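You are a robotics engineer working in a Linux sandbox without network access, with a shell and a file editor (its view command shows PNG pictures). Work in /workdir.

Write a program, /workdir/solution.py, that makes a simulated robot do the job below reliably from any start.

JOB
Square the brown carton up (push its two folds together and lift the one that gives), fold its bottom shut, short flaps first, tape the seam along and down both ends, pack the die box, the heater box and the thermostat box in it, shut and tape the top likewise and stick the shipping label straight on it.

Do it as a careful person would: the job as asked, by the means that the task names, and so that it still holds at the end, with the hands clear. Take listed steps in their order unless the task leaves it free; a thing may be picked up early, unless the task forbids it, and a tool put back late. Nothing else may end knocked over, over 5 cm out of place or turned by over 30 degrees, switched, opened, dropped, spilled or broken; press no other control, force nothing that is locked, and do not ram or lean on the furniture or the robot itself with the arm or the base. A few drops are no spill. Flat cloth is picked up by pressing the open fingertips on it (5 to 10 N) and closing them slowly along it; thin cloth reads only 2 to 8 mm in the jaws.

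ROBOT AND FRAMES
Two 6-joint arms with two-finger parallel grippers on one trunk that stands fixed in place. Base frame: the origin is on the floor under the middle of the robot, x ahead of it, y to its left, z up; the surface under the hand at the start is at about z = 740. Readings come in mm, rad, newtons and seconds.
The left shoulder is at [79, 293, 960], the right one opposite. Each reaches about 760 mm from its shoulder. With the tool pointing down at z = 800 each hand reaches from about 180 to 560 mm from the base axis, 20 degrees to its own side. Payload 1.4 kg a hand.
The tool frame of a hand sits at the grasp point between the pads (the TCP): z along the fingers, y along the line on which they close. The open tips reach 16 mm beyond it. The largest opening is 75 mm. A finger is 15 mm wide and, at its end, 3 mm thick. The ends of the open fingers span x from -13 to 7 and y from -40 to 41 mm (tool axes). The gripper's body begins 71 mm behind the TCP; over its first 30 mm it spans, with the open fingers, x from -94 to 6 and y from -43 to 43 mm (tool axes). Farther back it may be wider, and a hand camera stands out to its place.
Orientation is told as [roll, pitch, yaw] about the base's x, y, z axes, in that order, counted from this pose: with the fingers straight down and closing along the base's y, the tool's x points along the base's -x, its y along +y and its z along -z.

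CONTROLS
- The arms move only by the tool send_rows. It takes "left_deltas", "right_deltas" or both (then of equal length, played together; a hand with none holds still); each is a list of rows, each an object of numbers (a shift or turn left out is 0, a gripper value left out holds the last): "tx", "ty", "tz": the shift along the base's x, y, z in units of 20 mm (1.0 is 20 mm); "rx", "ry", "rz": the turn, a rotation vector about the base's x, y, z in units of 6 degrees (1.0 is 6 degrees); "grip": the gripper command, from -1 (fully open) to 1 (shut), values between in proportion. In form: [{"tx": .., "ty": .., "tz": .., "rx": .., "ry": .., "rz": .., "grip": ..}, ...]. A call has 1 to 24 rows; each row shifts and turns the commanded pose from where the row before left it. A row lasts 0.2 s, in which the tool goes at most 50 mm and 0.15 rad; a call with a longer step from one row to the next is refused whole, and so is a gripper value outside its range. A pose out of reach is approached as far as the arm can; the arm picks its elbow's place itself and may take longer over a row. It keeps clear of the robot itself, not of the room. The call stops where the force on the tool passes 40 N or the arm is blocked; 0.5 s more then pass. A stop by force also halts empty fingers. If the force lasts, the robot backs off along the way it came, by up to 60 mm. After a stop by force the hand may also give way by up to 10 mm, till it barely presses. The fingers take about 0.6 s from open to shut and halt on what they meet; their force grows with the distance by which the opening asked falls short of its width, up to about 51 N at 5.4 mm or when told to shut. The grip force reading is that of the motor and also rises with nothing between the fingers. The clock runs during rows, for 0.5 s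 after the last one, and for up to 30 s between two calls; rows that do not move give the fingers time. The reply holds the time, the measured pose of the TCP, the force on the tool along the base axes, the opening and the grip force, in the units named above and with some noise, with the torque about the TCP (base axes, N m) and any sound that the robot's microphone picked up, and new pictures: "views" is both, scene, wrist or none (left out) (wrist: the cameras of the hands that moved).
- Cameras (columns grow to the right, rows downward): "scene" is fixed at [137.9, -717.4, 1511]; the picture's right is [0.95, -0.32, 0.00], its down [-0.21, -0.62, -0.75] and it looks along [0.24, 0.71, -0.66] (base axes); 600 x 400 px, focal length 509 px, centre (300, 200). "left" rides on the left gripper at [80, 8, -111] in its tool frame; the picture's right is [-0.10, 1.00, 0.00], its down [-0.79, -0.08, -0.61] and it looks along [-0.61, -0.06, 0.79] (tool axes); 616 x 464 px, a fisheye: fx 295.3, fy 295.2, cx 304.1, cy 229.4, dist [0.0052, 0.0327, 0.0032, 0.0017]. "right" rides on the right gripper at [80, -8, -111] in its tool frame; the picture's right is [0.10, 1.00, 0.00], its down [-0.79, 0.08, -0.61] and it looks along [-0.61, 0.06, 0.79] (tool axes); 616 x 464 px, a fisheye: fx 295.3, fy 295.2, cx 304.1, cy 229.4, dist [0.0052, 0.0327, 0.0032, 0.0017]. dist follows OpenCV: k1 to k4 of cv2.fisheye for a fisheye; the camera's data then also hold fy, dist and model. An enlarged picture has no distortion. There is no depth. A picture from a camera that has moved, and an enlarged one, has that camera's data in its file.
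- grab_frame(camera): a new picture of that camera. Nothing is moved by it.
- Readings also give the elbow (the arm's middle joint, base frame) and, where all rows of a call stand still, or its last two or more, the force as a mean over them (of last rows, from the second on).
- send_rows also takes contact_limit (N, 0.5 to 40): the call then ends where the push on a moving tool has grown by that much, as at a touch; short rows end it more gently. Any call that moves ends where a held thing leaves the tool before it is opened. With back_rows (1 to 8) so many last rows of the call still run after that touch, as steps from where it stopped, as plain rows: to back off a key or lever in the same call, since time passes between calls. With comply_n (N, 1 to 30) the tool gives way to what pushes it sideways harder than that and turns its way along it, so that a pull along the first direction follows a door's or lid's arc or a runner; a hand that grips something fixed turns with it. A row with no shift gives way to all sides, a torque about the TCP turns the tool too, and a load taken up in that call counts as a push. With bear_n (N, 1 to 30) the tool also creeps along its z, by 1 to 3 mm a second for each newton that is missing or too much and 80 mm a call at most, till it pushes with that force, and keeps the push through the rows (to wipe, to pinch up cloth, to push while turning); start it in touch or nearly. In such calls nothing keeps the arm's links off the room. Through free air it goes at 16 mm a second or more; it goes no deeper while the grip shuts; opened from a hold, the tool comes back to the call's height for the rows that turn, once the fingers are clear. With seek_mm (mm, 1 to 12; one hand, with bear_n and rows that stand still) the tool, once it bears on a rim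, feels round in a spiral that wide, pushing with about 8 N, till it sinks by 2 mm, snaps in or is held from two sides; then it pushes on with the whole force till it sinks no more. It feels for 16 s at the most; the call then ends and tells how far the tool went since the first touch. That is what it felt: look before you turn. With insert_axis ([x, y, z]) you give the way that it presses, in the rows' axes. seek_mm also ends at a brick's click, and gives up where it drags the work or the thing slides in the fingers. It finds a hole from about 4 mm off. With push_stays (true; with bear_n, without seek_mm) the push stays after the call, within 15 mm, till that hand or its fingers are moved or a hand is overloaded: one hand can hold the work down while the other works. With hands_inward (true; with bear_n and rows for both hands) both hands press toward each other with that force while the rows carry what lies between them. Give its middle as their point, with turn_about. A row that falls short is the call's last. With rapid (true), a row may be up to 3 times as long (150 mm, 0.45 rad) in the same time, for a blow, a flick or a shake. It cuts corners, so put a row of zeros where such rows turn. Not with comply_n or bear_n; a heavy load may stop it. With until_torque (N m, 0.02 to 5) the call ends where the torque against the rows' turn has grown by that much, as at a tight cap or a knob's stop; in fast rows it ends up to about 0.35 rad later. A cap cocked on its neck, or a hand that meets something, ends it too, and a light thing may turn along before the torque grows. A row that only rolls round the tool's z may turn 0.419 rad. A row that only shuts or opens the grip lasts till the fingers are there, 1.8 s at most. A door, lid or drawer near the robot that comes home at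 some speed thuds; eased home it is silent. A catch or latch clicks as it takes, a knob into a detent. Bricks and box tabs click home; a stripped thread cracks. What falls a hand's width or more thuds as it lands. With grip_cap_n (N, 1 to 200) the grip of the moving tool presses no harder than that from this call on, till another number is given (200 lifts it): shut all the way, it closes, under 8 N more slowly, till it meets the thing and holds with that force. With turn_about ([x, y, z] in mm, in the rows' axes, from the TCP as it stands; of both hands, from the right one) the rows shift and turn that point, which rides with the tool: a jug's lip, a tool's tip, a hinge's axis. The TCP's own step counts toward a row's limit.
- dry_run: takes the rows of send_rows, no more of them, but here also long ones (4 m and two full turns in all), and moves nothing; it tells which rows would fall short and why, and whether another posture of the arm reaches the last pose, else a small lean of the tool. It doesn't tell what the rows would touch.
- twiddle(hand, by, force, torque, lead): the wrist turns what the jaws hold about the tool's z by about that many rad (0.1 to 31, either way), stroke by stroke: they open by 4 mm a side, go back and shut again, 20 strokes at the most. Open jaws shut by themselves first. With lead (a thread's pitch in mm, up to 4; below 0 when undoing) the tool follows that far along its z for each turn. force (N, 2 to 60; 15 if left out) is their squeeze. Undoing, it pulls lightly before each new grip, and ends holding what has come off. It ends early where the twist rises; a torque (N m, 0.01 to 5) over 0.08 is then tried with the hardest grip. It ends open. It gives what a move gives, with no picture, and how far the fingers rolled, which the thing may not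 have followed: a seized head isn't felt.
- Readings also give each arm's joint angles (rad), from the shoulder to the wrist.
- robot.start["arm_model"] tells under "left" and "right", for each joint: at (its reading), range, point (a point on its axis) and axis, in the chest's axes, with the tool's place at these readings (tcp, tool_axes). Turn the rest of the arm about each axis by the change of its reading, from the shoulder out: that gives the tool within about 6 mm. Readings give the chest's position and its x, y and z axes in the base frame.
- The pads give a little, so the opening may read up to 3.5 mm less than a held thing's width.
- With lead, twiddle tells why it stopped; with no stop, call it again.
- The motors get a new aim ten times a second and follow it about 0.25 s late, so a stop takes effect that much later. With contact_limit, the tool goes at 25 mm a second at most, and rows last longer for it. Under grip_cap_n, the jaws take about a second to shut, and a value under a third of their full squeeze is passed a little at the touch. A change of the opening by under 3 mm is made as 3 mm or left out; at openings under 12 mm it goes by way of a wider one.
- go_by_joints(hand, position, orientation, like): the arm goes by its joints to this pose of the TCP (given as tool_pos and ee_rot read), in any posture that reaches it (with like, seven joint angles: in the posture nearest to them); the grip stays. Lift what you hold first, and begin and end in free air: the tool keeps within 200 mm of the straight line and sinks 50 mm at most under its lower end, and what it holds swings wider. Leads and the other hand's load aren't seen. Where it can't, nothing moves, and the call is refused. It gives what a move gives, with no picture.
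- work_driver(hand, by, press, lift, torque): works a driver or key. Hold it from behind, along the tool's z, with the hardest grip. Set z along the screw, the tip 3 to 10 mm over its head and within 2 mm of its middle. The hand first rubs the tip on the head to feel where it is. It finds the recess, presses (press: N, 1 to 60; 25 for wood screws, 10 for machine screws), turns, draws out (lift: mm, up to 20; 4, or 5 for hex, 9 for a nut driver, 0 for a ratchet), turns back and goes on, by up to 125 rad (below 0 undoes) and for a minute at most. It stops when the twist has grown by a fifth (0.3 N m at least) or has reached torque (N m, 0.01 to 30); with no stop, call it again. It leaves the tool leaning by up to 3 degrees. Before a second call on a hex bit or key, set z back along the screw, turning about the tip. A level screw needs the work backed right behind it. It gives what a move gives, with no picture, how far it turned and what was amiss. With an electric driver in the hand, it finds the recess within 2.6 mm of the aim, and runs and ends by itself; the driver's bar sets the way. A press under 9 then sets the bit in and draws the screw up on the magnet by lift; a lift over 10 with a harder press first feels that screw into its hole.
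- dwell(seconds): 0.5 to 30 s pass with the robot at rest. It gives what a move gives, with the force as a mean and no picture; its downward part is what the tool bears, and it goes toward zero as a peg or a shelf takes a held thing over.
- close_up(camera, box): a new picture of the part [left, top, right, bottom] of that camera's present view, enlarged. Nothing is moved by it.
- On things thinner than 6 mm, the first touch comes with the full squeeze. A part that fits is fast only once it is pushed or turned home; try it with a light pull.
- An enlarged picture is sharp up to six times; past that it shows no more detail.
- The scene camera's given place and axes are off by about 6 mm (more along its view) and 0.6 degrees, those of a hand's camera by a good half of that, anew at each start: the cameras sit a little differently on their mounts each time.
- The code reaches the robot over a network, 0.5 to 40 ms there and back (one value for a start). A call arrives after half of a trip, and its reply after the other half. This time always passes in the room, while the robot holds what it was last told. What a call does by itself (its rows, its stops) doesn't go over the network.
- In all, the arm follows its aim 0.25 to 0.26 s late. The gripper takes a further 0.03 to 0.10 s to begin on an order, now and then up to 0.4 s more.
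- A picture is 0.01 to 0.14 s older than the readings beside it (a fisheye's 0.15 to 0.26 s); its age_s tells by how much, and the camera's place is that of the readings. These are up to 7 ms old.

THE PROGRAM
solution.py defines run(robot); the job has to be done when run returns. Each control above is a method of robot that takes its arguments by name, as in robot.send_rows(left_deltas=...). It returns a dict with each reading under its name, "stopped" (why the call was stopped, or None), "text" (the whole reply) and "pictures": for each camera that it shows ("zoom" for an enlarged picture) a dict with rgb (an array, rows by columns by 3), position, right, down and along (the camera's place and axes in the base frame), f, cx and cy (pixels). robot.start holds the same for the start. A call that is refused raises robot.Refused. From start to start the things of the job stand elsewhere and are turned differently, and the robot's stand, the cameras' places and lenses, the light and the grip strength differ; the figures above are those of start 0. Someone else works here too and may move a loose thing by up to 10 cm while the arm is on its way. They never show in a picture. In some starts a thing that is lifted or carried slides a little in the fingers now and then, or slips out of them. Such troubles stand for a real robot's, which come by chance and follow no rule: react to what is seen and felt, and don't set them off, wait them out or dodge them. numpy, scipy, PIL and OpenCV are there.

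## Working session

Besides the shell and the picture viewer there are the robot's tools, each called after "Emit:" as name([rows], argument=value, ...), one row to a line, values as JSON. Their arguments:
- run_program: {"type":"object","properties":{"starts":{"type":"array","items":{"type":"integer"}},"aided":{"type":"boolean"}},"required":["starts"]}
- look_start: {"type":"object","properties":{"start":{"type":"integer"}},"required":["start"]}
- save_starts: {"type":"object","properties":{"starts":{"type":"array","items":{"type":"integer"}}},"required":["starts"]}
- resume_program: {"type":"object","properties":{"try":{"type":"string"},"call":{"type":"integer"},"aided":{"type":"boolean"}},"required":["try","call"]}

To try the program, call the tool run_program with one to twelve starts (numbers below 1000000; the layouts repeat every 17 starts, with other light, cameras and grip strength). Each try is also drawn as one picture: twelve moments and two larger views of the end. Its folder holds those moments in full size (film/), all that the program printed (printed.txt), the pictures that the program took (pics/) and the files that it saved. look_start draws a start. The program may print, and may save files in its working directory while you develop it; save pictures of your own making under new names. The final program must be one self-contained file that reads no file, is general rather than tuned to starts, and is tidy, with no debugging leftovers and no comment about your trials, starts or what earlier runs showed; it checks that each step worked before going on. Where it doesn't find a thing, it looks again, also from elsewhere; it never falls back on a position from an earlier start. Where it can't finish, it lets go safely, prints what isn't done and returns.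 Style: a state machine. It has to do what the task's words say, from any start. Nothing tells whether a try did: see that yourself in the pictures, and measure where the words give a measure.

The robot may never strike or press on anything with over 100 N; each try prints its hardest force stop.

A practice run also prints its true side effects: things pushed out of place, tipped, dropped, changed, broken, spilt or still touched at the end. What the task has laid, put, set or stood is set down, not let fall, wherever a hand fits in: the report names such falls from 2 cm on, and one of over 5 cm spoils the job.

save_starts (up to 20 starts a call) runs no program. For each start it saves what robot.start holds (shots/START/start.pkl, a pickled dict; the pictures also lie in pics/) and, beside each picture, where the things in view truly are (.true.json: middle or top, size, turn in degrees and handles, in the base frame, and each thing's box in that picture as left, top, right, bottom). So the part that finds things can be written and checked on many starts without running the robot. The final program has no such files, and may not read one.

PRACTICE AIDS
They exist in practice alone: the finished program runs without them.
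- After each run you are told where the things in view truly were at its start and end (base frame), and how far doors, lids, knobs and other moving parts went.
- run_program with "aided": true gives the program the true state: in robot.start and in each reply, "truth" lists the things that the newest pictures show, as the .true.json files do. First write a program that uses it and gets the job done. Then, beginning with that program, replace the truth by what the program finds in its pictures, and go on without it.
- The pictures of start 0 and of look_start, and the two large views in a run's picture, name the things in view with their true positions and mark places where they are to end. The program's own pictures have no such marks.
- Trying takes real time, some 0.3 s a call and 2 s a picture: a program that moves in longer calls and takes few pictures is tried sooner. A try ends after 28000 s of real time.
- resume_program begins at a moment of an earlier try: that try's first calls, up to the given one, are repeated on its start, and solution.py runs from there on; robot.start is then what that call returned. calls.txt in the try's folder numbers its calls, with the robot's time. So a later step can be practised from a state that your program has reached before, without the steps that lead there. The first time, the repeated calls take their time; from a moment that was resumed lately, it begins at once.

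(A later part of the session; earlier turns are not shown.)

```bash
cd /workdir; cat dev/lib.py
```

```text
def carton(b):
    c = b.T['brown carton']; C = V(*c['centre']); C[2]=740
    return C, rz(c['yaw'])@EX, rz(c['yaw'])@EY, c['yaw']
def drag(b, C1, yaw1):
    C,u,v,yaw=carton(b)
    def pts(s,out,z,F=0):
        c=C+s*(C1-C); y=yaw+s*(yaw1-yaw); uu=rz(y)@EX; R=rz(y+90)@DOWN; vv=rz(y)@EY
        return Goal(c-(104+out[0])*uu+z[0]*EZ,rot(vv,-10)@R,1,push=F*uu), Goal(c+(244+out[1])*uu+z[1]*EZ,rot(vv,10)@R,1,push=-F*uu)
    def go(ps,**kw): b.move(left=[p[0] for p in ps],right=[p[1] for p in ps],**kw)
    go([pts(0,(10,10),(80,80)),pts(0,(10,10),(25,25))],settle=2)
    go([pts(0,(10,10),(-4,-4))],speed=60); b.show('down')
    z=V(*[b.where(h)[2]-740 for h in HANDS])
    go([pts(0,(10,10),z),pts(0,(-10,-10),z)],speed=30); b.show('touch')
    o=((C-104*u-b.where('left'))@u,(b.where('right')-C-244*u)@u); print(o)
    go([pts(0,o,z,3),pts(0,o,z,6)],speed=40); b.show('squeezed')
    go([pts(0,o,z+18,6)]+[pts(s,o,z+18,6) for s in (0.33,0.67,1)],speed=60); b.show('carried'); cstate(b,cam='scene',walls=True)
    go([pts(1,o,z+4,6),pts(1,o,z+4),pts(1,(10,10),z+6),pts(1,(12,12),(40,40))],speed=60); cstate(b,f'want {C1} {yaw1}',cam='scene',walls=True)
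def square(b, top=100, h=8, F=16):
    C,u,v,yaw=carton(b)
    R0 = rz(yaw+90)@DOWN
    RL = rot(v,-28)@R0; RR = rot(v,25)@R0
    L = C - 100*u; Rr = C + 240*u
    b.move(left=Goal(L-12*u+25*EZ,RL,1), right=Goal(Rr+18*u+25*EZ,RR,1),settle=2)
    b.move(left=Goal(L-12*u-4*EZ), right=Goal(Rr+18*u-4*EZ),speed=60); b.show('down')
    zr=b.where('right')[2]+0.32*b.now['right_contact_force'][2]
    dn=-7*EZ; Rr[2]=zr+h
    b.move(left=Goal(push=dn), right=Goal(Rr+12*u),speed=40); b.settle(['right'],0.7); b.show('near')
    L=b.where('left'); Rr=L+346*u; Rr[2]=zr+h
    b.move(right=Goal(Rr-18*u),speed=25); b.show('touch')
    P0=b.where('right'); print('span',(P0-b.where('left'))@u)
    if (P0-b.where('left'))@u<336: raise Trouble('over')
    b.move(left=[Goal(push=(F-4)*u*k/4+dn) for k in (1,2,3,4)], right=[Goal(P0,push=-F*u*k/4) for k in (1.5,2,3,4)],speed=50); b.show('push')
    H = P0-140*(cosd(2)*u+sind(2)*EZ)
    for a,F in ((8,16),(15,16),(25,12),(40,4),(55,2),(70,2),(85,2),(top,2)):
        P = H+140*(cosd(a)*u+sind(a)*EZ); d=unit(P-L)
        b.move(left=Goal(R=rot(v,-max(28,a-60))@R0,push=max(0,F-4)*d+dn), right=Goal(P,rot(v,25+min(a,40)*0.3)@R0,push=-F*d),speed=60)
        if a in (8,15,25,55,85,top): b.show(f'a{a} chord {norm(b.where("right")-b.where("left")):.1f}'); cstate(b,cam='scene',walls=True)
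        if a==25 and b.T['left wall']['now']<10: raise Trouble('flat')
    return C,u,v,H,L
def chuck(a,x0,be=-30):
    return frame(cosd(be)*a-sind(be)*x0,x=cosd(be)*x0+sind(be)*a)
HEEL=(-7,0,16)
TCP=(0,0,0)
def standing(b):
    F,K,L,R=[V(*b.T[n]['centre']) for n in ('brown carton','back wall','left wall','right wall')]
    O=(L+R)/2; u=unit((R-L)*V(1,1,0)); v=np.cross(EZ,u)
    return O,u,v
def tilted(u,v,lat,pitch):
    # fingers closing along u; lat>0: pointing toward +u; pitch>0: pointing toward +v
    z=unit(-EZ+math.tan(math.radians(lat))*u+math.tan(math.radians(pitch))*v)
    return frame(z,y=-u)
def boxpose(b):
    O,_,_=standing(b); u=rz(b.T['brown carton']['yaw'])@EX
    return O,u,np.cross(EZ,u)
def poke(b,h,P,n,lat,pitch=15):
    # fingers closing along n, pointing toward n by lat, and away from the shoulder by pitch
    r=unit((P-b.arm[h].base)*V(1,1,0)); w=np.cross(EZ,n); w=w if w@r>0 else -w
    z=unit(-EZ+math.tan(math.radians(lat))*n+math.tan(math.radians(pitch))*w)
    return frame(z,y=np.cross(EZ,w))
def swing(b,O1,yaw1,dz=20,F=6):
    b.pic('scene'); O,u,v=boxpose(b); yaw=heading(u); O1=V(O1[0],O1[1],O[2])
    def pts(s,out,z,F=0):
        c=O+s*(O1-O)+z*EZ; uu=rz(yaw+s*(yaw1-yaw))@EX; vv=np.cross(EZ,uu)
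        return Goal(c-(106+out)*uu,tilted(uu,vv,30,10),1,push=F*uu), Goal(c+(106+out)*uu,tilted(uu,vv,-28,22),1,push=-F*uu)
    def go(ps,**kw): b.move(left=[p[0] for p in ps],right=[p[1] for p in ps],**kw)
    go([pts(0,25,110),pts(0,20,dz)],settle=2)
    go([pts(0,0,dz,2),pts(0,0,dz,F)],speed=40); b.show('squeezed')
    go([pts(0,0,dz+12,F)]+[pts(s,0,dz+12,F) for s in (0.33,0.67,1)],speed=60,turn=25); b.show('carried'); cstate(b,cam='scene',walls=True)
    go([pts(1,0,dz-1,F),pts(1,0,dz-1),pts(1,20,dz),pts(1,25,110)],speed=80); cstate(b,f'want {O1} {yaw1}',cam='scene',walls=True)
LO=np.array([-2.583,-1.536,0.035,-1.536,0.035,-2.059]); HI=np.array([3.019,2.059,3.054,1.536,3.107,2.059])
def aik(h,p,R):
    s=1 if h=='left' else -1
    x,z=R[:,0],R[:,2]
    W=p-166.35*z-44*x
    base=V(60,300*s,960)
    az=math.atan2(W[1]-base[1],W[0]-base[0]); r=V(math.cos(az),math.sin(az),0); l=V(-r[1],r[0],0)
    q5=math.acos(np.clip(-s*(z@l),-1,1)); P=math.atan2(z@r,z[2])
    if P<-1.0: P+=2*math.pi
    d=math.sin(P)*r+math.cos(P)*EZ; k=math.cos(P)*r-math.sin(P)*EZ
    w4=W-74*d; a=(w4-base)@r-20; b=w4[2]-base[2]
    L1,L2,off=264.0,math.hypot(60,245),math.atan2(60,245)
    c=(a*a+b*b-L1*L1-L2*L2)/(2*L1*L2)
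    e=math.acos(np.clip(c,-1,1))
    q2=math.atan2(a,b)-math.atan2(L2*math.sin(e),L1+L2*math.cos(e)); q3=e+off
    q6=-s*math.atan2(np.cross(k,x)@z,k@x)
    q=V(-s*az,q2,q3,P-q2-q3,q5,q6)
    m=np.degrees(np.minimum(q-LO,HI-q)); 
    m[2]=min(m[2],math.degrees(e)-15) if c<1 else -(math.hypot(a,b)-L1-L2)-15
    return q,m.min()
def poke(b,h,Ps,n,lat,want=15):
    r=unit((Ps[0]-b.arm[h].base)*V(1,1,0)); w=np.cross(EZ,n); w=w if w@r>0 else -w
    best=None
    for pitch in range(5,50,5):
        R=frame(unit(-EZ+math.tan(math.radians(lat))*n+math.tan(math.radians(pitch))*w),y=np.cross(EZ,w))
        m=min(aik(h,P-TIP*R[:,2],R)[1] for P in Ps)
        if best is None or m>best[0]: best=(m,R,pitch)
        if m>=want and pitch>=15: break
    print('poke',h,best[2],round(best[0]))
    return best[1]
def gunR(n,t,phi):
    u=cosd(phi)*n+sind(phi)*t; v=sind(phi)*n-cosd(phi)*t
    return np.column_stack([u,v,np.cross(u,v)])
GP=V(-62,-19,-4); GAM=33
RG=rot(EY,-GAM)@rz(180)@DOWN
ROLLER=RG.T@(V(141,-50,0)-GP)
def gstate(b):
    g=b.T.get('red tape gun'); print('   gun',g and {k:v for k,v in g.items() if k not in('name','box')}, [x['name'] for x in b.newest if 'tape' in x['name']])
def look(b,p,w=90):
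    if not hasattr(b,'sc'): b.sc=b.pic('scene')
    uv=project(b.sc,p); b.zoom('scene',[uv[0]-w,uv[1]-w*2/3,uv[0]+w,uv[1]+w*2/3])
def learn(b,h,gain=0.8,rigid=None,point=(0,0,TIP)):
    arm=b.arm[h]; q=arm.q; err=q-b.joints(h)
    if rigid is not None:
        p,R,pts,ax=arm.fk(q); J=arm.levers(p+R@V(*point),pts,ax).T
        w=(J.T@rigid)/arm.STIFFNESS
        err=err-w*(rigid@J@err)/(rigid@J@w)
    arm.bias=getattr(arm,'bias',np.zeros(6))+gain*err
def troller(b):
    g=b.T['red tape gun']; c=V(*g['centre']); d=unit(V(*g['handles'][0])-c)
    tl=g['tilt']; w=None
    w0=rz(g['yaw']-90)@EX; w=unit(sind(tl)*w0+cosd(tl)*EZ); w=unit(w-d*(w@d))
    u=rot(w,-11.5)@(-d); v=np.cross(w,u)
    return c+141*u-50*v
def tipR(n,side,lat,pitch,twist):
    w=side*np.cross(EZ,n)
    z=unit(-EZ+math.tan(math.radians(lat))*n+math.tan(math.radians(pitch))*w)
    return frame(z,y=np.cross(EZ,w))@rz(twist)
def lean(h,spots,side,lats=(30,38,46)):
    best=None
    for lat in lats:
        for pitch in range(-10,55,10):
            for twist in (0,-25,25):
                m=min(aik(h,P-TIP*tipR(n,side,lat,pitch,twist)[:,2],tipR(n,side,lat,pitch,twist))[1] for P,n in spots)
                sc=min(m,28)-0.1*(lat-30)-0.05*abs(pitch-10)-0.08*abs(twist)
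                if best is None or sc>best[0]: best=(sc,m,(side,lat,pitch,twist))
    print('lean',h,round(best[1]),best[2])
    return best[2]
class Clamp:
    def __init__(s,b,half,path):
        s.b=b; s.half=half
        s.L=lean('left',[(M-half*rz(a)@EX,rz(a)@EX) for M,a in path],1)
        s.R=lean('right',[(M+half*rz(a)@EX,-rz(a)@EX) for M,a in path],-1)
    def goals(s,M,a,out=0,F=None,spin=0):
        n=rz(a)@EX; Q=rot(n,spin)
        return (Goal(M-(s.half+out)*n,Q@tipR(n,*s.L),1,push=None if F is None else F*n),
                Goal(M+(s.half+out)*n,Q@tipR(-n,*s.R),1,push=None if F is None else -F*n))
    def go(s,steps,**kw):
        ps=[s.goals(*x) for x in steps]
        ok=s.b.move(left=[p[0] for p in ps],right=[p[1] for p in ps],**kw)
        if not ok: raise Trouble('stop')
def turn(b,O,a0,O1,a1,half,F=6,dz=20,lift=6):
    path=[(O+s*(O1-O)+dz*EZ,a0+s*(a1-a0)) for s in np.linspace(0,1,7)]
    c=Clamp(b,half,path+[(M+70*EZ,a) for M,a in (path[0],path[-1])])
    M=path[0][0]; c.go([(M+70*EZ,a0,25),(M,a0,18)],settle=3)
    c.go([(M,a0,0,2),(M,a0,0,F)],speed=40); b.show('squeezed')
    c.go([(M+lift*EZ,a,0,F) for M,a in path],speed=70,turn=30); b.show('carried')
    M=path[-1][0]; c.go([(M,a1,0,F),(M,a1,0,0),(M,a1,20),(M+70*EZ,a1,25)],speed=80); cstate(b,f'want {O1} {a1}',cam='scene',walls=True)
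```

```bash
cd /workdir; for f in e12_stood e15 e17 e18 e19 e20; do echo "#### $f"; cat dev/$f.py; done
```

```text
#### e12_stood
def over(b,S): pass
TCP=(0,0,0)
def stood(b,S):
    C,u,v,yaw=carton(b)
    du=(V(*b.T['back wall']['centre'])-C)@u
    xend=385; v0=-51; v1=(xend-C[0])+72; P1=v1-146; g=50
    def goal(ff,vh,zh,r=45,grip=None):
        f=-cosd(ff)*v+sind(ff)*EZ; z=-cosd(g)*f+sind(g)*u
        return Goal(C+(du-10)*u+vh*v+zh*EZ+r*f,frame(z,x=-(cosd(g)*u+sind(g)*f)),grip,point=TCP)
    b.move(right=Goal(V(380,-380,950),DOWN))
    b.move(left=[goal(25,v0,133,120,-1),goal(25,v0,133,45)],settle=3); b.show('around'); cfull(b); b.pic('left')
    b.move(left=[goal(25,v0,143,45,1)],hold=4); b.show('pinched'); cfull(b)
    for ff,vh,zh in ((45,v0-10,200),(70,P1,240),(80,P1+77,212),(88,v1,172)):
        b.move(left=goal(ff,vh,zh),speed=60,turn=25); b.show(f'ff{ff}',['left']); cfull(b)
    b.move(left=[goal(88,v1,172,45,0)],hold=3); b.move(left=[goal(88,v1,172,120)]); cfull(b)
def run(robot): stages(robot,over,stood)
#### e15
def stood(b,S): pass
def shorts(b,S):
    for me,other,s in (('left','right',1),('right','left',-1)):
        b.pic('scene')
        O,u,v=standing(b); print(O,u)
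        H=O+47*EZ-s*101*u; n=s*u
        def g(d,z,a=None,F=0):
            return Goal(H+d*n+z*EZ,tilted(u,v,s*22,15),1,push=None if a is None else F*(cosd(a)*n-sind(a)*EZ))
        def back(d,z,F=0): return Goal(O+47*EZ+(104+d)*n+z*EZ,tilted(u,v,-s*25,15),1,push=-F*n)
        b.move(**{me:[g(-25,110),g(-22,60)],other:[back(25,110),back(25,-14),back(4,-14)]},settle=3); b.show('ready'); cstate(b,cam='scene')
        for d,z,a,F in ((-2,60,0,2),(20,57,20,4),(41,44,45,4),(52,22,70,4),(53,2,90,4),(51,-15,90,4),(50,-30,90,4),(48,-45,90,4)):
            b.move(**{me:g(d,z,a,F),other:back(4,-14,F*cosd(a)*0.7)},speed=60); b.show(f'd{d} z{z}'); cstate(b,cam='scene')
        b.move(**{me:[g(48,20),g(30,110)],other:[back(25,-14),back(25,110)]},speed=120); cstate(b,'free',cam='scene')
def run(robot): stages(robot,stood,shorts)
#### e17
def shorts(b,S): pass
def creep(b,S):
    def flap(tag,path,secs):
        b.pic('scene')
        O,u,v=standing(b); u=rz(b.T['brown carton']['yaw'])@EX; v=np.cross(EZ,u)
        def g(s,d,z,F=0): return Goal(O+47*EZ-s*101*u+d*s*u+z*EZ,tilted(u,v,s*15,10),1,push=-F*EZ)
        def both(*ks,**kw): b.move(left=[g(1,*k) for k in ks],right=[g(-1,*k) for k in ks],**kw)
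        both((45,70),(48,40),settle=3)
        both(*path,speed=70); b.show(tag); cstate(b,'down',cam='scene')
        if secs: b.call('dwell',seconds=secs); cstate(b,'held',cam='scene')
        both((52,-10,3),(52,20,1),(45,70),speed=70); cstate(b,'free',cam='scene')
    P=[(52,10,4),(51,-15,4),(49,-30,4),(46,-47,4)]
    flap('a',P,0)
    flap('b',P,0)
    flap('c',P,25)
    b.call('dwell',seconds=20); cstate(b,'later',cam='scene')
    flap('d',P+[(36,-54,4),(28,-58,4)],0)
def run(robot): stages(robot,shorts,creep)
#### e18
def creep(b,S): pass
def swung(b,S): swing(b,(400,-110),-35)
def longs(b,S):
    for me,other,s in (('right','left',1),('left','right',-1)):
        b.pic('scene')
        O,u,v=boxpose(b); print(O,u); n=s*v
        H=O+51*EZ-72*n
        Rm=poke(b,me,[H-30*n+100*EZ,H+53*n,H+20*n+100*EZ],n,22); Ro=poke(b,other,[O+100*n+150*EZ,O+76*n+37*EZ],-n,25)
        def g(d,z,a=None,F=0):
            return Goal(H+d*n+z*EZ,Rm,1,push=None if a is None else F*(cosd(a)*n-sind(a)*EZ))
        def back(d,z,F=0): return Goal(O+47*EZ+(76+d)*n+z*EZ,Ro,1,push=-F*n)
        b.move(**{me:[g(-30,110),g(-25,60)],other:[back(30,110),back(25,-10),back(3,-10)]},settle=3); b.show('ready'); cstate(b,cam='scene')
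        for d,z,a,F in ((-4,60,0,2),(8,60,15,5),(20,57,25,6),(41,44,45,6),(52,22,70,6),(53,4,90,6),(53,2,90,9)):
            b.move(**{me:g(d,z,a,F),other:back(3,-10,F*cosd(a)*0.7)},speed=60); b.show(f'd{d} z{z}'); cstate(b,cam='scene')
        b.move(**{me:[g(50,22,70,2),g(35,50),g(20,110)],other:[back(25,-10),back(30,110)]},speed=80); cstate(b,'free',cam='scene')
def run(robot): stages(robot,creep,swung,longs)
#### e19
def longs(b,S): pass
def gunup(b,S):
    b.pic('scene'); g=b.T['red tape gun']; gstate(b); c=V(*g['centre']); G=rz(g['yaw']); S['gun0']=(c,g['yaw'])
    P=c+G@GP
    b.move(left=Goal(V(330,100,1000),rot(EY,-30)@DOWN),right=[Goal(V(360,-330,1000),rot(EY,-20)@DOWN,-0.4),Goal(P+90*EZ,G@DOWN,-0.4,point=TCP)],settle=3)
    b.move(right=Goal(P,point=TCP),speed=100,settle=2)
    b.move(right=Goal(grip=1),hold=4); b.show('grip',['right'])
    G2=rz(58); P2=c+G2@GP
    b.arm['right'].load=(4.5,DOWN.T@(V(30,0,0)-GP))
    b.move(right=[Goal(P+20*EZ,point=TCP),Goal(P2+20*EZ,G2@DOWN,point=TCP),Goal(P2,point=TCP)],speed=80,turn=25); b.show('turned',['right'])
    b.arm['right'].load=None
    b.move(right=Goal(grip=-0.4,point=TCP),hold=3)
    b.move(right=[Goal(P2+90*EZ,point=TCP),Goal(R=rz(-32)@DOWN,point=TCP),Goal(R=rz(-122)@DOWN,point=TCP)],turn=60)
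    b.pic('scene'); g=b.T['red tape gun']; gstate(b); c=V(*g['centre']); G=rz(g['yaw']); P=c+G@GP; R=G@RG
    b.move(right=Goal(P-60*R[:,2],R,point=TCP),settle=3)
    b.move(right=Goal(P,point=TCP),speed=80,settle=2)
    b.move(right=Goal(grip=1),hold=4); b.show('grip',['right']); b.pic('right')
    b.arm['right'].load=(4.5,RG.T@(V(30,0,0)-GP))
    b.move(right=Goal(P+200*EZ,point=TCP),speed=120); b.show('lift',['right']); b.pic('scene'); gstate(b)
def held(b,S):
    O,u,v=boxpose(b); T=O+53*EZ; t=-u
    R=frame(u-EZ,y=v)
    p=T-150*t+40*EZ; Rr=gunR(-EZ,t,-45)@RG
    q,m=aik('right',p-Rr@ROLLER,Rr); print('margin',m,np.degrees(q),np.degrees(b.arm['right'].q))
    b.move(right=Goal(q=q,point=ROLLER),turn=25,speed=150); b.pic('scene'); gstate(b); print(b.where('right',ROLLER),p)
    b.move(left=Goal(T+72*t+75*EZ,R,-0.75),settle=2); b.show('over')
    b.move(left=[Goal(T+72*t+40*EZ,push=-3*EZ),Goal(T+72*t+20*EZ,push=-12*EZ),Goal(T+72*t+3*EZ,push=-18*EZ)],speed=50); b.show('pressed'); cstate(b,cam='scene')
def taped(b,S):
    O,u,v=boxpose(b); T=O+53*EZ; t=-u; S['T']=T; S['t']=t
    def go(a,z,push=None,phi=-45,**kw):
        b.move(right=Goal(T+a*t+z*EZ,gunR(-EZ,t,phi)@RG,push=push,point=ROLLER),**kw)
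        d=b.where('right',ROLLER)-T
        print(f'[{b.n}] want',a,z,'roller',V(d@t,d@v,d[2]),'F',b.now['right_contact_force'],'T',b.now['right_ft_torque'])
    go(-145,-55,settle=2); look(b,T-100*t-20*EZ); gstate(b)
    go(-116,-55,4*t,speed=30,hold=3); look(b,T-100*t-20*EZ); gstate(b); cstate(b)
    go(-116,-25,4*t,speed=30); look(b,T-100*t-20*EZ); gstate(b)
    go(-116,0,4*t,speed=30)
    go(-113,9,3*t-3*EZ,speed=30)
    go(-104,12,-5*EZ,speed=30); look(b,T-100*t-20*EZ)
    go(-50,12,-6*EZ,speed=30); look(b,T-60*t-20*EZ); gstate(b); cstate(b,cam='scene'); b.pic('left'); b.pic('right')
def run(robot): stages(robot,longs,gunup,held,taped)
#### e20
def gunup(b,S): pass
def held(b,S):
    b.arm['right'].load=(3.0,RG.T@(V(30,0,0)-GP))
    O,u,v=boxpose(b); T=O+53*EZ; t=-u
    R=frame(sind(35)*u-cosd(35)*EZ,y=v)
    b.move(left=Goal(T+60*t+70*EZ,R,-0.85),settle=2); b.show('over')
    for z,F in ((38,0.5),(28,2),(18,4),(9,6),(3,7),(2,7)):
        b.move(left=Goal(T+60*t+z*EZ,push=-F*EZ),speed=50); b.show('press',['left']); cstate(b,cam='scene'); learn(b,'left')
    b.move(left=Goal(push=-12*EZ),hold=2); b.show('firm',['left']); cstate(b,cam='scene')
def taped(b,S):
    O,u,v=boxpose(b); T=O+53*EZ; t=-u; S['T']=T; S['t']=t
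    p=T-160*t+40*EZ; Rr=gunR(-EZ,t,-15)@RG
    q,m=aik('right',p-Rr@ROLLER,Rr); print('margin',m)
    b.move(right=Goal(q=q,point=ROLLER),turn=25,speed=150); print(b.where('right',ROLLER),p)
    def go(a,z,push=None,phi=-15,**kw):
        ok=b.move(right=Goal(T+a*t+z*EZ,gunR(-EZ,t,phi)@RG,push=push,point=ROLLER),**kw)
        d=b.where('right',ROLLER)-T
        print(f'[{b.n}] want',a,z,'roller',V(d@t,d@v,d[2]),'F',b.now['right_contact_force'],'T',b.now['right_ft_torque'])
        if not ok: raise Trouble('stop')
    go(-150,-50); learn(b,'right'); go(-135,-50); look(b,T-100*t-20*EZ); gstate(b)
    go(-116,-50,3*t,speed=30,hold=3); look(b,T-100*t-20*EZ); gstate(b); cstate(b)
    go(-116,-25,3*t,speed=30); look(b,T-100*t-20*EZ); gstate(b)
    go(-116,0,3*t,speed=30)
    go(-113,9,2*t-2*EZ,speed=30)
    go(-104,12,-5*EZ,speed=30); look(b,T-100*t-20*EZ)
    go(-60,12,-6*EZ,speed=30); look(b,T-80*t-20*EZ); gstate(b); cstate(b,cam='scene'); b.pic('right')
def run(robot): stages(robot,gunup,held,taped)
```

```bash
cd /workdir; for f in e25 e27 e28 e29 e30 e31 e33; do echo "#### $f"; cat dev/$f.py; done; echo '### overbend'; tail -n 40 runs/028_start7/solution.py | cut -c1-260
```

```text
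#### e25
def rules(b,S): pass
def up(b,S):
    b.arm['right'].load=(2.4,RG.T@(V(30,0,0)-GP))
    b.pic('scene'); O,u,v=boxpose(b); T=O+53*EZ; t=-u
    def go(a,z,push=None,phi=-15,see=0,fix=None,lat=0,**kw):
        ok=b.move(right=Goal(T+a*t+z*EZ+lat*v,gunR(-EZ,t,phi)@RG,push=push,point=ROLLER),**kw)
        d=b.where('right',ROLLER)-T; R=b.pose('right')[1]@(gunR(-EZ,t,phi)@RG).T; r=np.degrees(log_rot(R))
        o=f'[{b.n}] want {a} {z} {phi} roller {V(d@t,d@v,d[2])} rot {V(r@t,r@v,r[2])} F {V(*b.now["right_contact_force"]).round()}'
        if see:
            look(b,T-90*t-20*EZ,75)
            if 'red tape gun' in [x['name'] for x in b.newest]: d=troller(b)-T; o+=f' true {V(d@t,d@v,d[2])}'
            if 'brown carton' in b.T: d=boxpose(b)[0]-O; o+=f' carton {V(d@t,d@v)}'
        print(o)
        if fix is not None: b.steer('right',fix,ROLLER)
        if not ok: raise Trouble('stop')
    go(-140,40,speed=80); go(-140,40); go(-140,-40,speed=60); go(-130,-40,see=1,lat=3); go(-130,-40,lat=3)
    R=frame(sind(35)*u-cosd(35)*EZ,y=v)
    b.move(left=[Goal(T+60*t+100*v+70*EZ,R,-0.85),Goal(T+50*t+40*EZ,R,-0.85)],settle=2); b.show('over',['left'])
    b.move(left=Goal(T+50*t+2*EZ,push=-2*EZ),speed=50); b.move(left=Goal(push=-10*EZ),hold=2); b.show('firm',['left'])
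    for F in (0.5,2,4):
        go(-116,-40,F*t,speed=30,lat=3); go(-116,-28,F*t,speed=30,lat=3,fix=[t]); go(-116,-40,F*t,speed=30,see=1,lat=3,fix=[t])
    go(-130,-40,phi=10,speed=30,lat=3,settle=3)
    for F in (0.5,2,4):
        go(-116,-40,F*t,phi=10,speed=30,lat=3); go(-116,-28,F*t,phi=10,speed=30,lat=3,fix=[t]); go(-116,-40,F*t,phi=10,speed=30,see=1,lat=3,fix=[t])
    go(-116,0,4*t,phi=10,speed=30,lat=3); go(-130,20,phi=10,speed=30,lat=3); go(-60,80,phi=0,speed=80,see=1)
def run(robot): stages(robot,rules,up)
#### e27
def up(b,S): pass
def gundown(b,S):
    b.move(left=Goal(b.where('left')+60*EZ),speed=80); b.move(left=Goal(V(330,100,1000),rot(EY,-30)@DOWN))
    c,y0=S['gun0']; G=rz(58); P=c+G@GP; R=G@RG
    q,m=aik('right',P+150*EZ,R); print(m,np.degrees(q),np.degrees(b.arm['right'].q))
    b.move(right=Goal(q=q,point=TCP),turn=30,speed=150)
    b.move(right=Goal(P+15*EZ,R,point=TCP),speed=100,settle=3); b.move(right=Goal(P-2*EZ,R,point=TCP,push=0*EZ),speed=40); b.show('down',['right'])
    b.arm['right'].load=None
    b.move(right=Goal(grip=-0.4,point=TCP,push=0*EZ),hold=3); b.move(right=Goal(P-70*R[:,2],point=TCP)); b.pic('scene'); gstate(b)
    b.move(right=[Goal(P+150*EZ,rz(-60)@DOWN,point=TCP),Goal(V(400,-330,980),rot(EY,-20)@DOWN,1)],turn=60)
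def swung(b,S):
    b.pic('scene'); O,u,v=boxpose(b)
    turn(b,O,heading(u),V(400,-140,O[2]),-135,104)
    O,u,v=boxpose(b)
    turn(b,O,heading(v),V(400,-140,O[2]),heading(v)-50,74)
    O,u,v=boxpose(b)
    turn(b,O,heading(v),V(400,-140,O[2]),-135,74)
    O,u,v=boxpose(b)
    turn(b,O,heading(-u),V(340,-140,O[2]),-90,104)
def over(b,S):
    O,u,v=boxpose(b); u=u if u[1]<0 else -u; v=np.cross(EZ,u); a=heading(u); O=O*V(1,1,0)+TABLE*EZ
    def arc(pivot,P,back):
        return [(pivot+rot(u,-th)@(P-pivot)-back*th/90*v*0-3*EZ*(20<th<80),a) for th in range(0,91,10)]
    P=O-45*v+88*EZ; piv=O+74*v; path=arc(piv,P,0); print([p[0] for p in path])
    c=Clamp(b,104,path)
    c.go([(P+100*EZ,a,30),(P,a,18)],settle=3); c.go([(P,a,0,2),(P,a,0,7)],speed=40); b.show('squeezed')
    for k in (3,6,9):
        c.go([(M,a,0,7) for M,a in path[k-2:k+1]],speed=60); b.show('roll'); cfull(b)
    P=path[-1][0]; P1=P-290*v
    c.go([(P+8*EZ,a,0,7),(P1+8*EZ,a,0,7),(P1,a,0,7)],speed=80); b.show('back'); cfull(b)
    piv=piv-290*v+174*v; path=arc(piv,P1,0)
    for k in (3,6,9):
        c.go([(M,a,0,7) for M,a in path[k-2:k+1]],speed=60); b.show('roll'); cfull(b)
    P=path[-1][0]; c.go([(P,a,0,0),(P,a,20),(P+110*EZ,a,40)],speed=80); cfull(b)
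def run(robot): stages(robot,up,gundown,swung,over)
#### e28
def swung(b,S): pass
def over(b,S):
    O,u,v=boxpose(b); u=u if u[1]<0 else -u; v=np.cross(EZ,u); a=heading(u); O=O*V(1,1,0)+TABLE*EZ
    piv=V(360,-140,TABLE)
    def arc(P0,rel,free):
        path=[]
        for th in range(0,91,10):
            P=piv+rot(u,-th)@rel; k=max(0,1-th/free)
            path.append((P+k*(P0-piv-rel)-4*EZ*(25<th<85),a))
        return path
    P=O-45*v+90*EZ; p1=arc(P,-119*v+90*EZ,30); P1=p1[-1][0]-130*v; p2=arc(P1,-84*v+119*EZ,25)
    c=Clamp(b,106,p1+p2); F=6
    def st():
        for h in HANDS: b.steer(h,[u])
    c.go([(P+100*EZ,a,30),(P,a,18)],settle=3); c.go([(P,a,0,0),(P,a,-2,2),(P,a,-2,F)],speed=40); b.show('squeezed')
    for k in (3,6,9):
        c.go([(M,a,-2,F) for M,a in p1[k-2:k+1]],speed=60); b.show('roll'); cstate(b,cam='scene',walls=True); st()
    c.go([(P1,a,-2,F)],speed=80); b.show('back'); st()
    for k in (3,6,9):
        c.go([(M,a,-2,F) for M,a in p2[k-2:k+1]],speed=60); b.show('roll'); cstate(b,cam='scene',walls=True); st()
    P=p2[-1][0]; c.go([(P,a,0,0),(P,a,20),(P+130*EZ,a,50)],speed=80); cfull(b)
def placed(b,S):
    O,u,v=boxpose(b); u=u if u[1]<0 else -u
    turn(b,O,heading(u),V(365,-110,O[2]),-140,106,dz=10)
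    b.move(right=Goal(V(330,-380,980),rot(EY,-10)@DOWN),left=Goal(V(330,150,980),rot(EY,-10)@DOWN)); cfull(b)
def run(robot): stages(robot,swung,over,placed)
#### e29
def over(b,S): pass
def upright(b,S):
    u=-rz(b.T['brown carton']['yaw'])@EX; v=np.cross(EZ,u); a=heading(u); O=V(*b.T['brown carton']['centre']); O[2]=TABLE
    piv=V(360,-140,TABLE)
    def arc(P0,rel,free):
        path=[]
        for th in range(0,91,10):
            P=piv+rot(u,-th)@rel; k=max(0,1-th/free)
            path.append((P+k*(P0-piv-rel)-4*EZ*(35<th<85),a))
        return path
    P=O-38*v+32*EZ; P1=piv-91*v+32*EZ+20*v; p2=arc(P1,-91*v+32*EZ,30)
    c=Clamp(b,106,[(P,a)]+p2); F=5
    def st():
        for h in HANDS: b.steer(h,[u])
    c.go([(P+150*EZ,a,30),(P,a,18)],settle=3); c.go([(P,a,0,0),(P,a,-2,2),(P,a,-2,F)],speed=40); b.show('squeezed')
    c.go([(P1,a,-2,F)],speed=80); b.show('back'); st()
    for k in (3,6,9):
        c.go([(M,a,-2,F) for M,a in p2[k-2:k+1]],speed=60); b.show('roll'); cstate(b,cam='scene',walls=True); st()
    P=p2[-1][0]; c.go([(P,a,0,0),(P,a,20),(P+130*EZ,a,50)],speed=80); cfull(b)
def placed(b,S):
    O,u,v=boxpose(b); u=u if u[1]<0 else -u
    turn(b,O,heading(u),V(365,-110,O[2]),-140,106,dz=10,F=5)
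    b.move(right=Goal(V(330,-380,980),rot(EY,-10)@DOWN),left=Goal(V(330,150,980),rot(EY,-10)@DOWN)); cfull(b)
def run(robot): stages(robot,over,upright,placed)
#### e30
def placed(b,S): pass
def gripv(gap): return 1-2*gap/75
def packed(b,S):
    for name,sg,a,w,tilt in (('die box',1,36,30,9),('thermostat box',-1,-60,34,9),('heater box',-1,-36,-25,0)):
        b.pic('scene'); O,u,v=boxpose(b); u=u if u[0]>0 else -u; f=-np.cross(EZ,u); O[2]=748
        t=b.T[name]; c=V(*t['centre']); L,W,H=t['size']; print(name,t['size'],t['yaw'])
        top=c*V(1,1,0)+(TABLE+H-4)*EZ
        def axes(xh): return frame(-cosd(22)*EZ+sind(22)*xh,x=xh)
        R=max((axes(rz(t['yaw']+k)@EX) for k in (0,180)),key=lambda R:aik('left',top,R)[1])
        b.move(left=Goal(top+90*EZ,R,-1,point=TCP),turn=60); b.move(left=Goal(top+30*EZ,point=TCP),settle=2)
        b.move(left=Goal(top,point=TCP),speed=80); b.show('at',['left'])
        b.move(left=Goal(grip=1,point=TCP,push=0*EZ),hold=5,cap=14); b.show(f"grip {b.now['left_gripper_force']}",['left'])
        b.move(left=Goal(top+60*EZ,point=TCP),speed=100); b.show('lift',['left']); print(b.arm['left'].sag*1e3); b.pic('left'); print(b.T[name]['centre'],b.T[name]['tilt'])
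        R0=axes(sg*u); Rt=lambda k:rot(np.cross(f,EZ),k)@R0
        hi=O+sg*28*u+(172+H+15)*EZ
        print([round(aik('left',p,R)[1]) for p,R in ((hi,Rt(25)),(hi,Rt(15)),(hi-100*EZ,Rt(10)),(O+a*u+w*f+H*EZ,Rt(tilt)))])
        k=next(k for k in range(5,45,5) if aik('left',hi,Rt(k))[1]>8)
        b.move(left=[Goal(V(top[0],top[1],hi[2]-30),point=TCP)]); q=aik('left',hi-100*f+10*EZ,Rt(k))[0]
        b.move(left=[Goal(q=q,point=TCP),Goal(hi,Rt(k),point=TCP)],settle=2,turn=50); b.show('over',['left']); b.pic('left')
        b.move(left=Goal(O+sg*28*u+0.3*w*f+(H+55)*EZ,Rt(max(tilt,6)),point=TCP),speed=100); b.show('in',['left']); cstate(b,cam='scene')
        b.move(left=[Goal(O+a*u+w*f+(H+50)*EZ,Rt(tilt),point=TCP),Goal(O+a*u+w*f+(H+4)*EZ,point=TCP,push=0*EZ)],speed=60); b.show('down',['left']); b.pic('left'); print(b.T[name]['centre'],b.T[name]['tilt'])
        b.move(left=Goal(grip=gripv(W+8),point=TCP,push=0*EZ),hold=3)
        b.move(left=[Goal(O+a*u+w*f+(H+40)*EZ,point=TCP),Goal(O+sg*28*u+0.3*w*f+(H+70)*EZ,Rt(max(tilt,6)),point=TCP),Goal(hi-20*EZ,Rt(k),point=TCP)],speed=120); b.pic('left')
        d=V(*b.T[name]['centre'])-O; print('placed',V(d@u,d@f,d[2]),b.T[name]['tilt']); cstate(b,cam='scene')
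        b.move(left=Goal(q=aik('left',V(330,130,980),rot(EY,-10)@DOWN)[0]),turn=60)
def run(robot): stages(robot,placed,packed)
#### e31
def gundown(b,S): pass
def gripv(gap): return 1-2*gap/75
def lstate(b,tag):
    print(f'[{b.n}]',tag,[{k:v for k,v in t.items() if k not in('name','box')} for t in b.newest if t['name']=='shipping label'])
def jaw(d,e,s): return frame(cosd(e)*d-sind(e)*EZ,x=s*np.cross(EZ,d))
def peeled(b,S):
    b.pic('scene'); t=b.T['shipping label']; c=V(*t['centre']); d=rz(t['yaw'])@EY; P=c-(57-15)*d
    for s in (1,-1): print([(e,round(aik('left',P-TIP*jaw(d,e,s)[:,2],jaw(d,e,s))[1])) for e in range(10,70,5)])
    s=1; e=next(e for e in range(10,70,5) if aik('left',P-30*d-TIP*jaw(d,e,s)[:,2],jaw(d,e,s))[1]>8); R=jaw(d,e,s); S['s']=s; S['e']=e
    b.move(left=Goal(q=aik('left',P-70*d+90*EZ,R)[0],grip=gripv(26)),turn=50); b.move(left=Goal(P-35*d,R),settle=2); b.show('before',['left']); b.pic('left')
    b.move(left=Goal(P),speed=50,settle=2); b.show('at',['left']); b.pic('left'); look(b,c,60)
    b.move(left=Goal(grip=1,push=0*EZ),hold=4); b.show('grip',['left']); b.pic('left'); look(b,c,60); lstate(b,'')
    for k in (1,2,3):
        b.move(left=Goal(P+25*k*EZ),speed=40); b.show('up',['left']); b.pic('left'); look(b,c+15*k*EZ,70); lstate(b,'')
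    b.move(left=Goal(P+160*EZ),speed=80); b.show('up',['left']); b.pic('left'); look(b,c+140*EZ,70); lstate(b,'')
def run(robot): stages(robot,gundown,peeled)
#### e33
def peeled(b,S): pass
def gripv(gap): return 1-2*gap/75
def lstate(b,tag):
    print(f'[{b.n}]',tag,[{k:v for k,v in t.items() if k not in('name','box','size')} for t in b.newest if t['name']=='shipping label'])
def jaw(d,e,s): return frame(cosd(e)*d-sind(e)*EZ,x=s*np.cross(EZ,d))
def laid(b,S):
    b.pic('scene'); O,u,v=boxpose(b); T=O+53*EZ; d=u; s=S['s']; R=jaw(d,32,s); print(T)
    P=lambda a:T+57*d-101*(cosd(a)*d-sind(a)*EZ)
    def see(tag,pic=True):
        b.show(tag)
        if pic: look(b,T,90); lstate(b,tag)
    b.move(left=[Goal(b.where('left')+50*EZ),Goal(P(46)+35*EZ,R)],speed=120,settle=2)
    b.move(left=[Goal(P(a)) for a in (44,35,25,15,10)],speed=40); see('10')
    Rr=frame(unit(-EZ-0.45*d+0.4*v),y=d)
    Q=T+36*d
    b.move(right=[Goal(Q+120*EZ-60*v,Rr,1),Goal(Q+25*EZ)],settle=3); b.move(right=[Goal(Q,push=-1*EZ),Goal(Q,push=-8*EZ)],speed=40); see('pin')
    b.move(left=Goal(grip=gripv(22),push=0*EZ),hold=3); b.move(left=Goal(P(8)-4*d,push=0*EZ)); see('open'); b.pic('left')
    for k in (12,24,36,50):
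        b.move(left=Goal(P(8)-k*d,push=0*EZ),speed=25); see(f'back{k}')
    b.pic('left')
    b.move(left=Goal(P(4)-90*d+50*EZ),speed=60); see('away'); b.pic('left')
    b.move(right=Goal(Q+20*EZ),speed=60)
    for a in (0,-38):
        b.move(right=[Goal(T+a*d+30*EZ),Goal(T+a*d,push=-1*EZ),Goal(T+a*d,push=-7*EZ)],speed=50,hold=2); b.move(right=Goal(T+a*d+30*EZ))
    b.move(right=Goal(T-150*v+80*EZ)); see('done'); b.pic('left')
def run(robot): stages(robot,peeled,laid)
### overbend
    RL = rot(v,-28)@R0; RR = rot(v,25)@R0
    L = C - 100*u; Rr = C + 240*u
    b.move(left=Goal(L-12*u+25*EZ,RL,1), right=Goal(Rr+18*u+25*EZ,RR,1),settle=2)
    b.move(left=Goal(L-12*u-4*EZ), right=Goal(Rr+18*u-4*EZ),speed=60); b.show('down')
    zr=b.where('right')[2]+0.32*b.now['right_contact_force'][2]
    dn=-7*EZ; Rr[2]=zr+h
    b.move(left=Goal(push=dn), right=Goal(Rr+12*u),speed=40); b.settle(['right'],0.7); b.show('near')
    L=b.where('left'); Rr=L+346*u; Rr[2]=zr+h
    b.move(right=Goal(Rr-18*u),speed=25); b.show('touch')
    P0=b.where('right'); print('span',(P0-b.where('left'))@u)
    if (P0-b.where('left'))@u<336: raise Trouble('over')
    b.move(left=[Goal(push=(F-4)*u*k/4+dn) for k in (1,2,3,4)], right=[Goal(P0,push=-F*u*k/4) for k in (1.5,2,3,4)],speed=50); b.show('push')
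    H = P0-140*(cosd(2)*u+sind(2)*EZ)
    for a,F in ((8,16),(15,16),(25,12),(40,4),(55,2),(70,2),(85,2),(top,2)):
        P = H+140*(cosd(a)*u+sind(a)*EZ); d=unit(P-L)
        b.move(left=Goal(R=rot(v,-max(28,a-60))@R0,push=max(0,F-4)*d+dn), right=Goal(P,rot(v,25+min(a,40)*0.3)@R0,push=-F*d),speed=60)
        if a in (8,15,25,55,85,top): b.show(f'a{a} chord {norm(b.where("right")-b.where("left")):.1f}'); cstate(b,cam='scene',walls=True)
        if a==25 and b.T['left wall']['now']<10: raise Trouble('flat')
    return C,u,v,H,L
def chuck(a,x0,be=-30):
    return frame(cosd(be)*a-sind(be)*x0,x=cosd(be)*x0+sind(be)*a)
HEEL=(-7,0,16)
def opened(b,S): pass
def over(b,S):
    H,L,u,v=[S[k] for k in 'H L u v'.split()]
    C,u,v,yaw=carton(b); R0=rz(yaw+90)@DOWN
    P=b.where('right'); K=P+3*EZ-3*u   # the corner
    def tip(K,t,s=18):
        R=rot(v,t)@R0; n=rot(v,t-17)@u; d=rot(v,t-17)@(-EZ)
        return Goal(K+s*d+2*n,R)
    b.move(right=[tip(K,20,8),tip(K,0,14),tip(K-4*EZ,-25,20)],speed=40); b.show('rolled'); cstate(b,'rolled',cam='scene',walls=True)
    H=K-144*EZ
    b.move(left=[Goal(L-10*u+10*EZ),Goal(L-90*u+90*EZ),Goal(L-160*u+150*EZ)],speed=80); cstate(b,'left off',cam='scene',walls=True)
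    for a in (105,120,135,148):
        b.move(right=tip(H+140*(cosd(a)*u+sind(a)*EZ),-25,20),speed=60); b.show(); cstate(b,f'a{a}',cam='scene',walls=True)
    b.move(right=[tip(H+144*(cosd(a)*u+sind(a)*EZ),-25,20) for a in (135,120,105,90,75)],speed=60); cstate(b,f'back',cam='scene',walls=True)
    b.move(right=Goal(H+60*u+190*EZ)); cstate(b,'free',cam='scene',walls=True)
    b.call('dwell',seconds=10); cstate(b,'later',cam='scene',walls=True)
def run(robot): stages(robot,opened,over)
RESUME = 'gASVHDEAAAAAAAB9lCiMAW6USyWMAVSUfZQojAxicm93biBjYXJ0b26UfZQojARuYW1llIwMYnJvd24gY2FydG9ulIwGY2VudHJllF2UKEdAeFAAAAAAAEfAW8AAAAAAAEdAhzgAAAAAAGWMBHNpemWUXZQoR0BpAAAAAAAAR0BZQAAAAAAAR0AQAAAAAAAAZYwDeWF3lEfAVQAAAAAAAIwEdGlsdJRLAYwKZm9vdF90b3BfepRdlChHQI
```

```bash
cd /workdir; cat tools/env.py tools/aik.py tools/mont.py tools/crop.py; ls shots/7 shots/7/pics; cat shots/7/pics/*scene.true.json | head -c 5000
```

```text
import pickle, sys
sys.path.insert(0,'/workdir')
exec(open('/workdir/dev/base.py').read()); exec(open('/workdir/dev/kin.py').read())
st=pickle.load(open('/workdir/shots/0/start.pkl','rb'))
ARM={h:Arm(st['arm_model'][h],V(*st['chest position'])) for h in ('left','right')}
exec(open('/workdir/dev/cam.py').read())
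import json
from PIL import Image, ImageDraw
def load(f):
    f=f.replace('.png','').replace('.json','')
    d=json.load(open(f+'.json'))
    for k in ('position','right','down','along','dist'):
        if k in d: d[k]=np.array(d[k],float)
    d['rgb']=np.array(Image.open(f+'.png').convert('RGB'))
    return d
def truth(s):
    th={}
    for c in ['scene','left','right']:
        for t in json.load(open(f'/workdir/shots/{s}/pics/000_{c}.true.json'))['things']:
            th[t['name'].replace('brown carton ','')]=t
    return th
def grid(im,x0,y0,step,sy=1,every=20):
    im=Image.fromarray(im); d=ImageDraw.Draw(im,'RGBA')
    for x in range(int(np.ceil(x0/every))*every,int(x0+im.width*step),every):
        d.line([((x-x0)/step,0),((x-x0)/step,im.height)],fill=(0,255,255,70)); d.text(((x-x0)/step+1,0),str(x),fill=(255,255,0))
    for k in range(-50,50):
        y=k*every; r=(y-y0)*sy/step
        if 0<=r<im.height: d.line([(0,r),(im.width,r)],fill=(0,255,255,70)); d.text((0,r),str(y),fill=(255,255,0))
    return np.array(im)
exec(open('/workdir/tools/env.py').read())
np.set_printoptions(precision=1,suppress=True,linewidth=220)
LO=np.array([-2.583,-1.536,0.035,-1.536,0.035,-2.059]); HI=np.array([3.019,2.059,3.054,1.536,3.107,2.059])
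def aik(h,p,R):
    """p TCP; returns q, margin(deg; negative if infeasible), W, elbow, w4"""
    s=1 if h=='left' else -1
    x,z=R[:,0],R[:,2]
    W=p-166.35*z-44*x
    base=V(60,300*s,960)
    az=math.atan2(W[1]-base[1],W[0]-base[0]); r=V(math.cos(az),math.sin(az),0); l=V(-r[1],r[0],0)
    q5=math.acos(np.clip(-s*(z@l),-1,1)); P=math.atan2(z@r,z[2])
    if P<-1.0: P+=2*math.pi
    d=math.sin(P)*r+math.cos(P)*EZ; k=math.cos(P)*r-math.sin(P)*EZ
    w4=W-74*d; a=(w4-base)@r-20; b=w4[2]-base[2]
    L1,L2,off=264.0,math.hypot(60,245),math.atan2(60,245)
    c=(a*a+b*b-L1*L1-L2*L2)/(2*L1*L2)
    e=math.acos(np.clip(c,-1,1))
    q2=math.atan2(a,b)-math.atan2(L2*math.sin(e),L1+L2*math.cos(e)); q3=e+off
    q6=-s*math.atan2(np.cross(k,x)@z,k@x)
    q=V(-s*az,q2,q3,P-q2-q3,q5,q6)
    m=np.degrees(np.minimum(q-LO,HI-q)); 
    m[2]=min(m[2],math.degrees(e)-15) if c<1 else -(math.hypot(a,b)-L1-L2)-15
    el=base+20*r+L1*(math.sin(q2)*r+math.cos(q2)*EZ)
    return q,m,W,el,w4
def hand_spheres(gap=75):
    """(centre in tool axes, radius)"""
    S=[]
    for s in (1,-1):
        for z,x0,x1,t in ((13,-4,3,3),(0,-10,2,5),(-15,-20,0,8),(-30,-32,-2,10),(-48,-60,-5,13)):
            for x in (x0,x1): S.append((x,s*(gap/2+t),z,t))
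    for x in (-80,-44,-8):
        for y in (-29,29): S.append((x,y,-82,15))
    S+= [(-44,0,-110,30),(-44,0,-140,32),(-44,0,-166,45),(88,0,-125,18),(50,0,-120,10),(20,0,-115,10)]
    S=np.array(S,float); return S[:,:3],S[:,3]
def lowest(h,p,R,gap=75):
    C,r=hand_spheres(gap); q,m,W,el,w4=aik(h,p,R)
    return min(((p+C@R.T)[:,2]-r).min(), w4[2]-45)
def gunR(n,t,phi):
    u=cosd(phi)*n+sind(phi)*t; v=sind(phi)*n-cosd(phi)*t
    return np.column_stack([u,v,np.cross(u,v)])
def gunpose(roller,t,phi,gam,rev=False,gp=V(-62,-19,-4)):
    G=gunR(-EZ,t,phi); Rg=rot(EY,-gam)@(rz(180)@DOWN if rev else DOWN)
    return roller+G@(gp-V(141,-50,0)),G@Rg
#!/usr/bin/env python3
import sys
from PIL import Image, ImageDraw
# usage: mont.py out cols width files...
out=sys.argv[1]; cols=int(sys.argv[2]); w=int(sys.argv[3]); fs=sys.argv[4:]
ims=[Image.open(f).convert('RGB') for f in fs]
ims=[i.resize((w,int(i.height*w/i.width)),Image.LANCZOS) for i in ims]
h=max(i.height for i in ims)
rows=(len(ims)+cols-1)//cols
W=Image.new('RGB',(cols*w,rows*h))
for k,(i,f) in enumerate(zip(ims,fs)):
    d=ImageDraw.Draw(i); d.rectangle([0,0,150,12],fill=(0,0,0)); d.text((2,0),f.split('/')[-1][:-4],fill=(255,255,0))
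    W.paste(i,((k%cols)*w,(k//cols)*h))
W.save(out)
#!/usr/bin/env python3
import sys,glob
from PIL import Image, ImageDraw
# usage: crop.py run cols width l,t,r,b idx...   (idx: python indices into the run's non-start pictures, or a:b)
run=glob.glob(f'/workdir/runs/{sys.argv[1]}*')[0]; cols=int(sys.argv[2]); w=int(sys.argv[3]); box=None if sys.argv[4]=='-' else [int(v) for v in sys.argv[4].split(',')]
fs=[f for f in sorted(glob.glob(run+'/pics/*.png')) if '/000_' not in f]; sel=[]
for a in sys.argv[5:]:
    if ':' in a: sel+=fs[slice(*[int(x) if x else None for x in a.split(':')])]
    else: sel.append(fs[int(a)])
ims=[Image.open(f).convert('RGB') for f in sel]
ims=[i.crop(box) if box and 'scene' in f else i for i,f in zip(ims,sel)]
ims=[i.resize((w,int(i.height*w/i.width)),Image.LANCZOS) for i in ims]
h=max(i.height for i in ims); rows=(len(ims)+cols-1)//cols
W=Image.new('RGB',(cols*w,rows*h))
for k,(i,f) in enumerate(zip(ims,sel)):
    d=ImageDraw.Draw(i); d.rectangle([0,0,70,12],fill=(0,0,0)); d.text((2,0),f.split('/')[-1][:-4],fill=(255,255,0)); W.paste(i,((k%cols)*w,(k//cols)*h))
W.save('/tmp/m.png')
shots/7:
pics
start.pkl

shots/7/pics:
000_left.json
000_left.png
000_left.true.json
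000_right.json
000_right.png
000_right.true.json
000_scene.json
000_scene.png
000_scene.true.json
{"time_s": 0.0, "things": [{"name": "brown carton", "centre": [395.0, -84.0, 742.0], "size": [200.0, 101.0, 4.0], "yaw": -103.0, "tilt": 0, "foot_top_z": [740.0, 743.0]}, {"name": "die box", "centre": [309.0, 111.0, 760.0], "size": [110.0, 52.0, 40.0], "yaw": -2.0, "tilt": 0, "foot_top_z": [740.0, 780.0], "box": [153, 173, 187, 221]}, {"name": "brown carton inside", "top": [351.0, -74.0, 813.0], "size": [188.0, 128.0], "yaw": -103.0}, {"name": "heater box", "centre": [246.0, 216.0, 758.0], "size": [115.0, 46.0, 36.0], "yaw": -96.0, "tilt": 0, "foot_top_z": [740.0, 776.0], "box": [89, 149, 154, 212]}, {"name": "thermostat box", "centre": [367.0, 236.0, 759.0], "size": [62.0, 46.0, 38.0], "yaw": -125.0, "tilt": 0, "foot_top_z": [740.0, 778.0], "box": [140, 105, 171, 148]}, {"name": "shipping label", "centre": [493.0, 194.0, 815.0], "size": [76.0, 114.0, 0.0], "yaw": -114.0, "tilt": 0, "foot_top_z": [814.0, 816.0], "box": [176, 49, 250, 107]}, {"name": "label feeder", "centre": [517.0, 184.0, 777.0], "size": [120.0, 118.0, 75.0], "yaw": -114.0, "tilt": 0, "foot_top_z": [740.0, 815.0], "box": [208, 36, 270, 114]}, {"name": "brown carton left bottom flap", "centre": [321.0, -36.0, 748.0], "handles": [[289.0, -52.0, 749.0]], "moves": "turns", "axis": [-0.22, -0.97, 0.03], "pivot": [356.0, -44.0, 748.0], "now": 0.0, "shut_open": [90.0, 0.0], "box": [249, 226, 291, 273]}, {"name": "brown carton front bottom flap", "centre": [310.0, -65.0, 742.0], "handles": [[291.0, -27.0, 742.0]], "moves": "turns", "axis": [0.22, 0.98, 0.0], "pivot": [345.0, -73.0, 742.0], "now": 0.0, "shut_open": [90.0, 0.0], "box": [250, 250, 291, 302]}, {"name": "brown carton left wall", "centre": [401.0, -55.0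, 748.0], "moves": "turns", "axis": [-0.98, 0.22, 0.0], "pivot": [386.0, -123.0, 749.0], "now": 2.0, "shut_open": [90.0, 0.0], "box": [258, 163, 332, 250]}, {"name": "brown carton back bottom flap", "centre": [280.0, -201.0, 751.0], "handles": [[246.0, -227.0, 751.0]], "moves": "turns", "axis": [-0.22, -0.98, 0.0], "pivot": [314.0, -209.0, 751.0], "now": 0.0, "shut_open": [90.0, 0.0], "box": [260, 252, 362, 366]}, {"name": "brown carton back wall", "centre": [364.0, -220.0, 751.0], "moves": "turns", "axis": [-0.98, 0.22, 0.0], "pivot": [342.0, -318.0, 749.0], "now": 178.0, "shut_open": [90.0, 0.0], "box": [290, 216, 408, 341]}, {"name": "brown carton left top flap", "centre": [482.0, -73.0, 748.0], "handles": [[508.0, -79.0, 748.0]], "moves": "turns", "axis": [0.22, 0.97, -0.03], "pivot": [447.0, -65.0, 748.0], "now": 0.0, "shut_open": [90.0, 0.0], "box": [286, 142, 361, 216]}, {"name": "brown carton front top flap", "centre": [479.0, -103.0, 742.0], "handles": [[505.0, -109.0, 742.0]], "moves": "turns", "axis": [-0.22, -0.98, 0.0], "pivot": [444.0, -95.0, 742.0], "now": 0.0, "shut_open": [90.0, 0.0], "box": [315, 142, 363, 217]}, {"name": "brown carton back top flap", "centre": [448.0, -239.0, 751.0], "handles": [[475.0, -245.0, 751.0]], "moves": "turns", "axis": [0.22, 0.98, 0.0], "pivot": [413.0, -232.0, 751.0], "now": 0.0, "shut_open": [90.0, 0.0], "box": [335, 194, 437, 301]}, {"name": "leaflet", "centre": [675.0, -159.0, 873.0], "size": [420.0, 193.0, 265.0], "yaw": -77.0, "tilt": 0, "foot_top_z": [740.0, 1005.0], "box": [299, 0, 600, 219]}]}
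```

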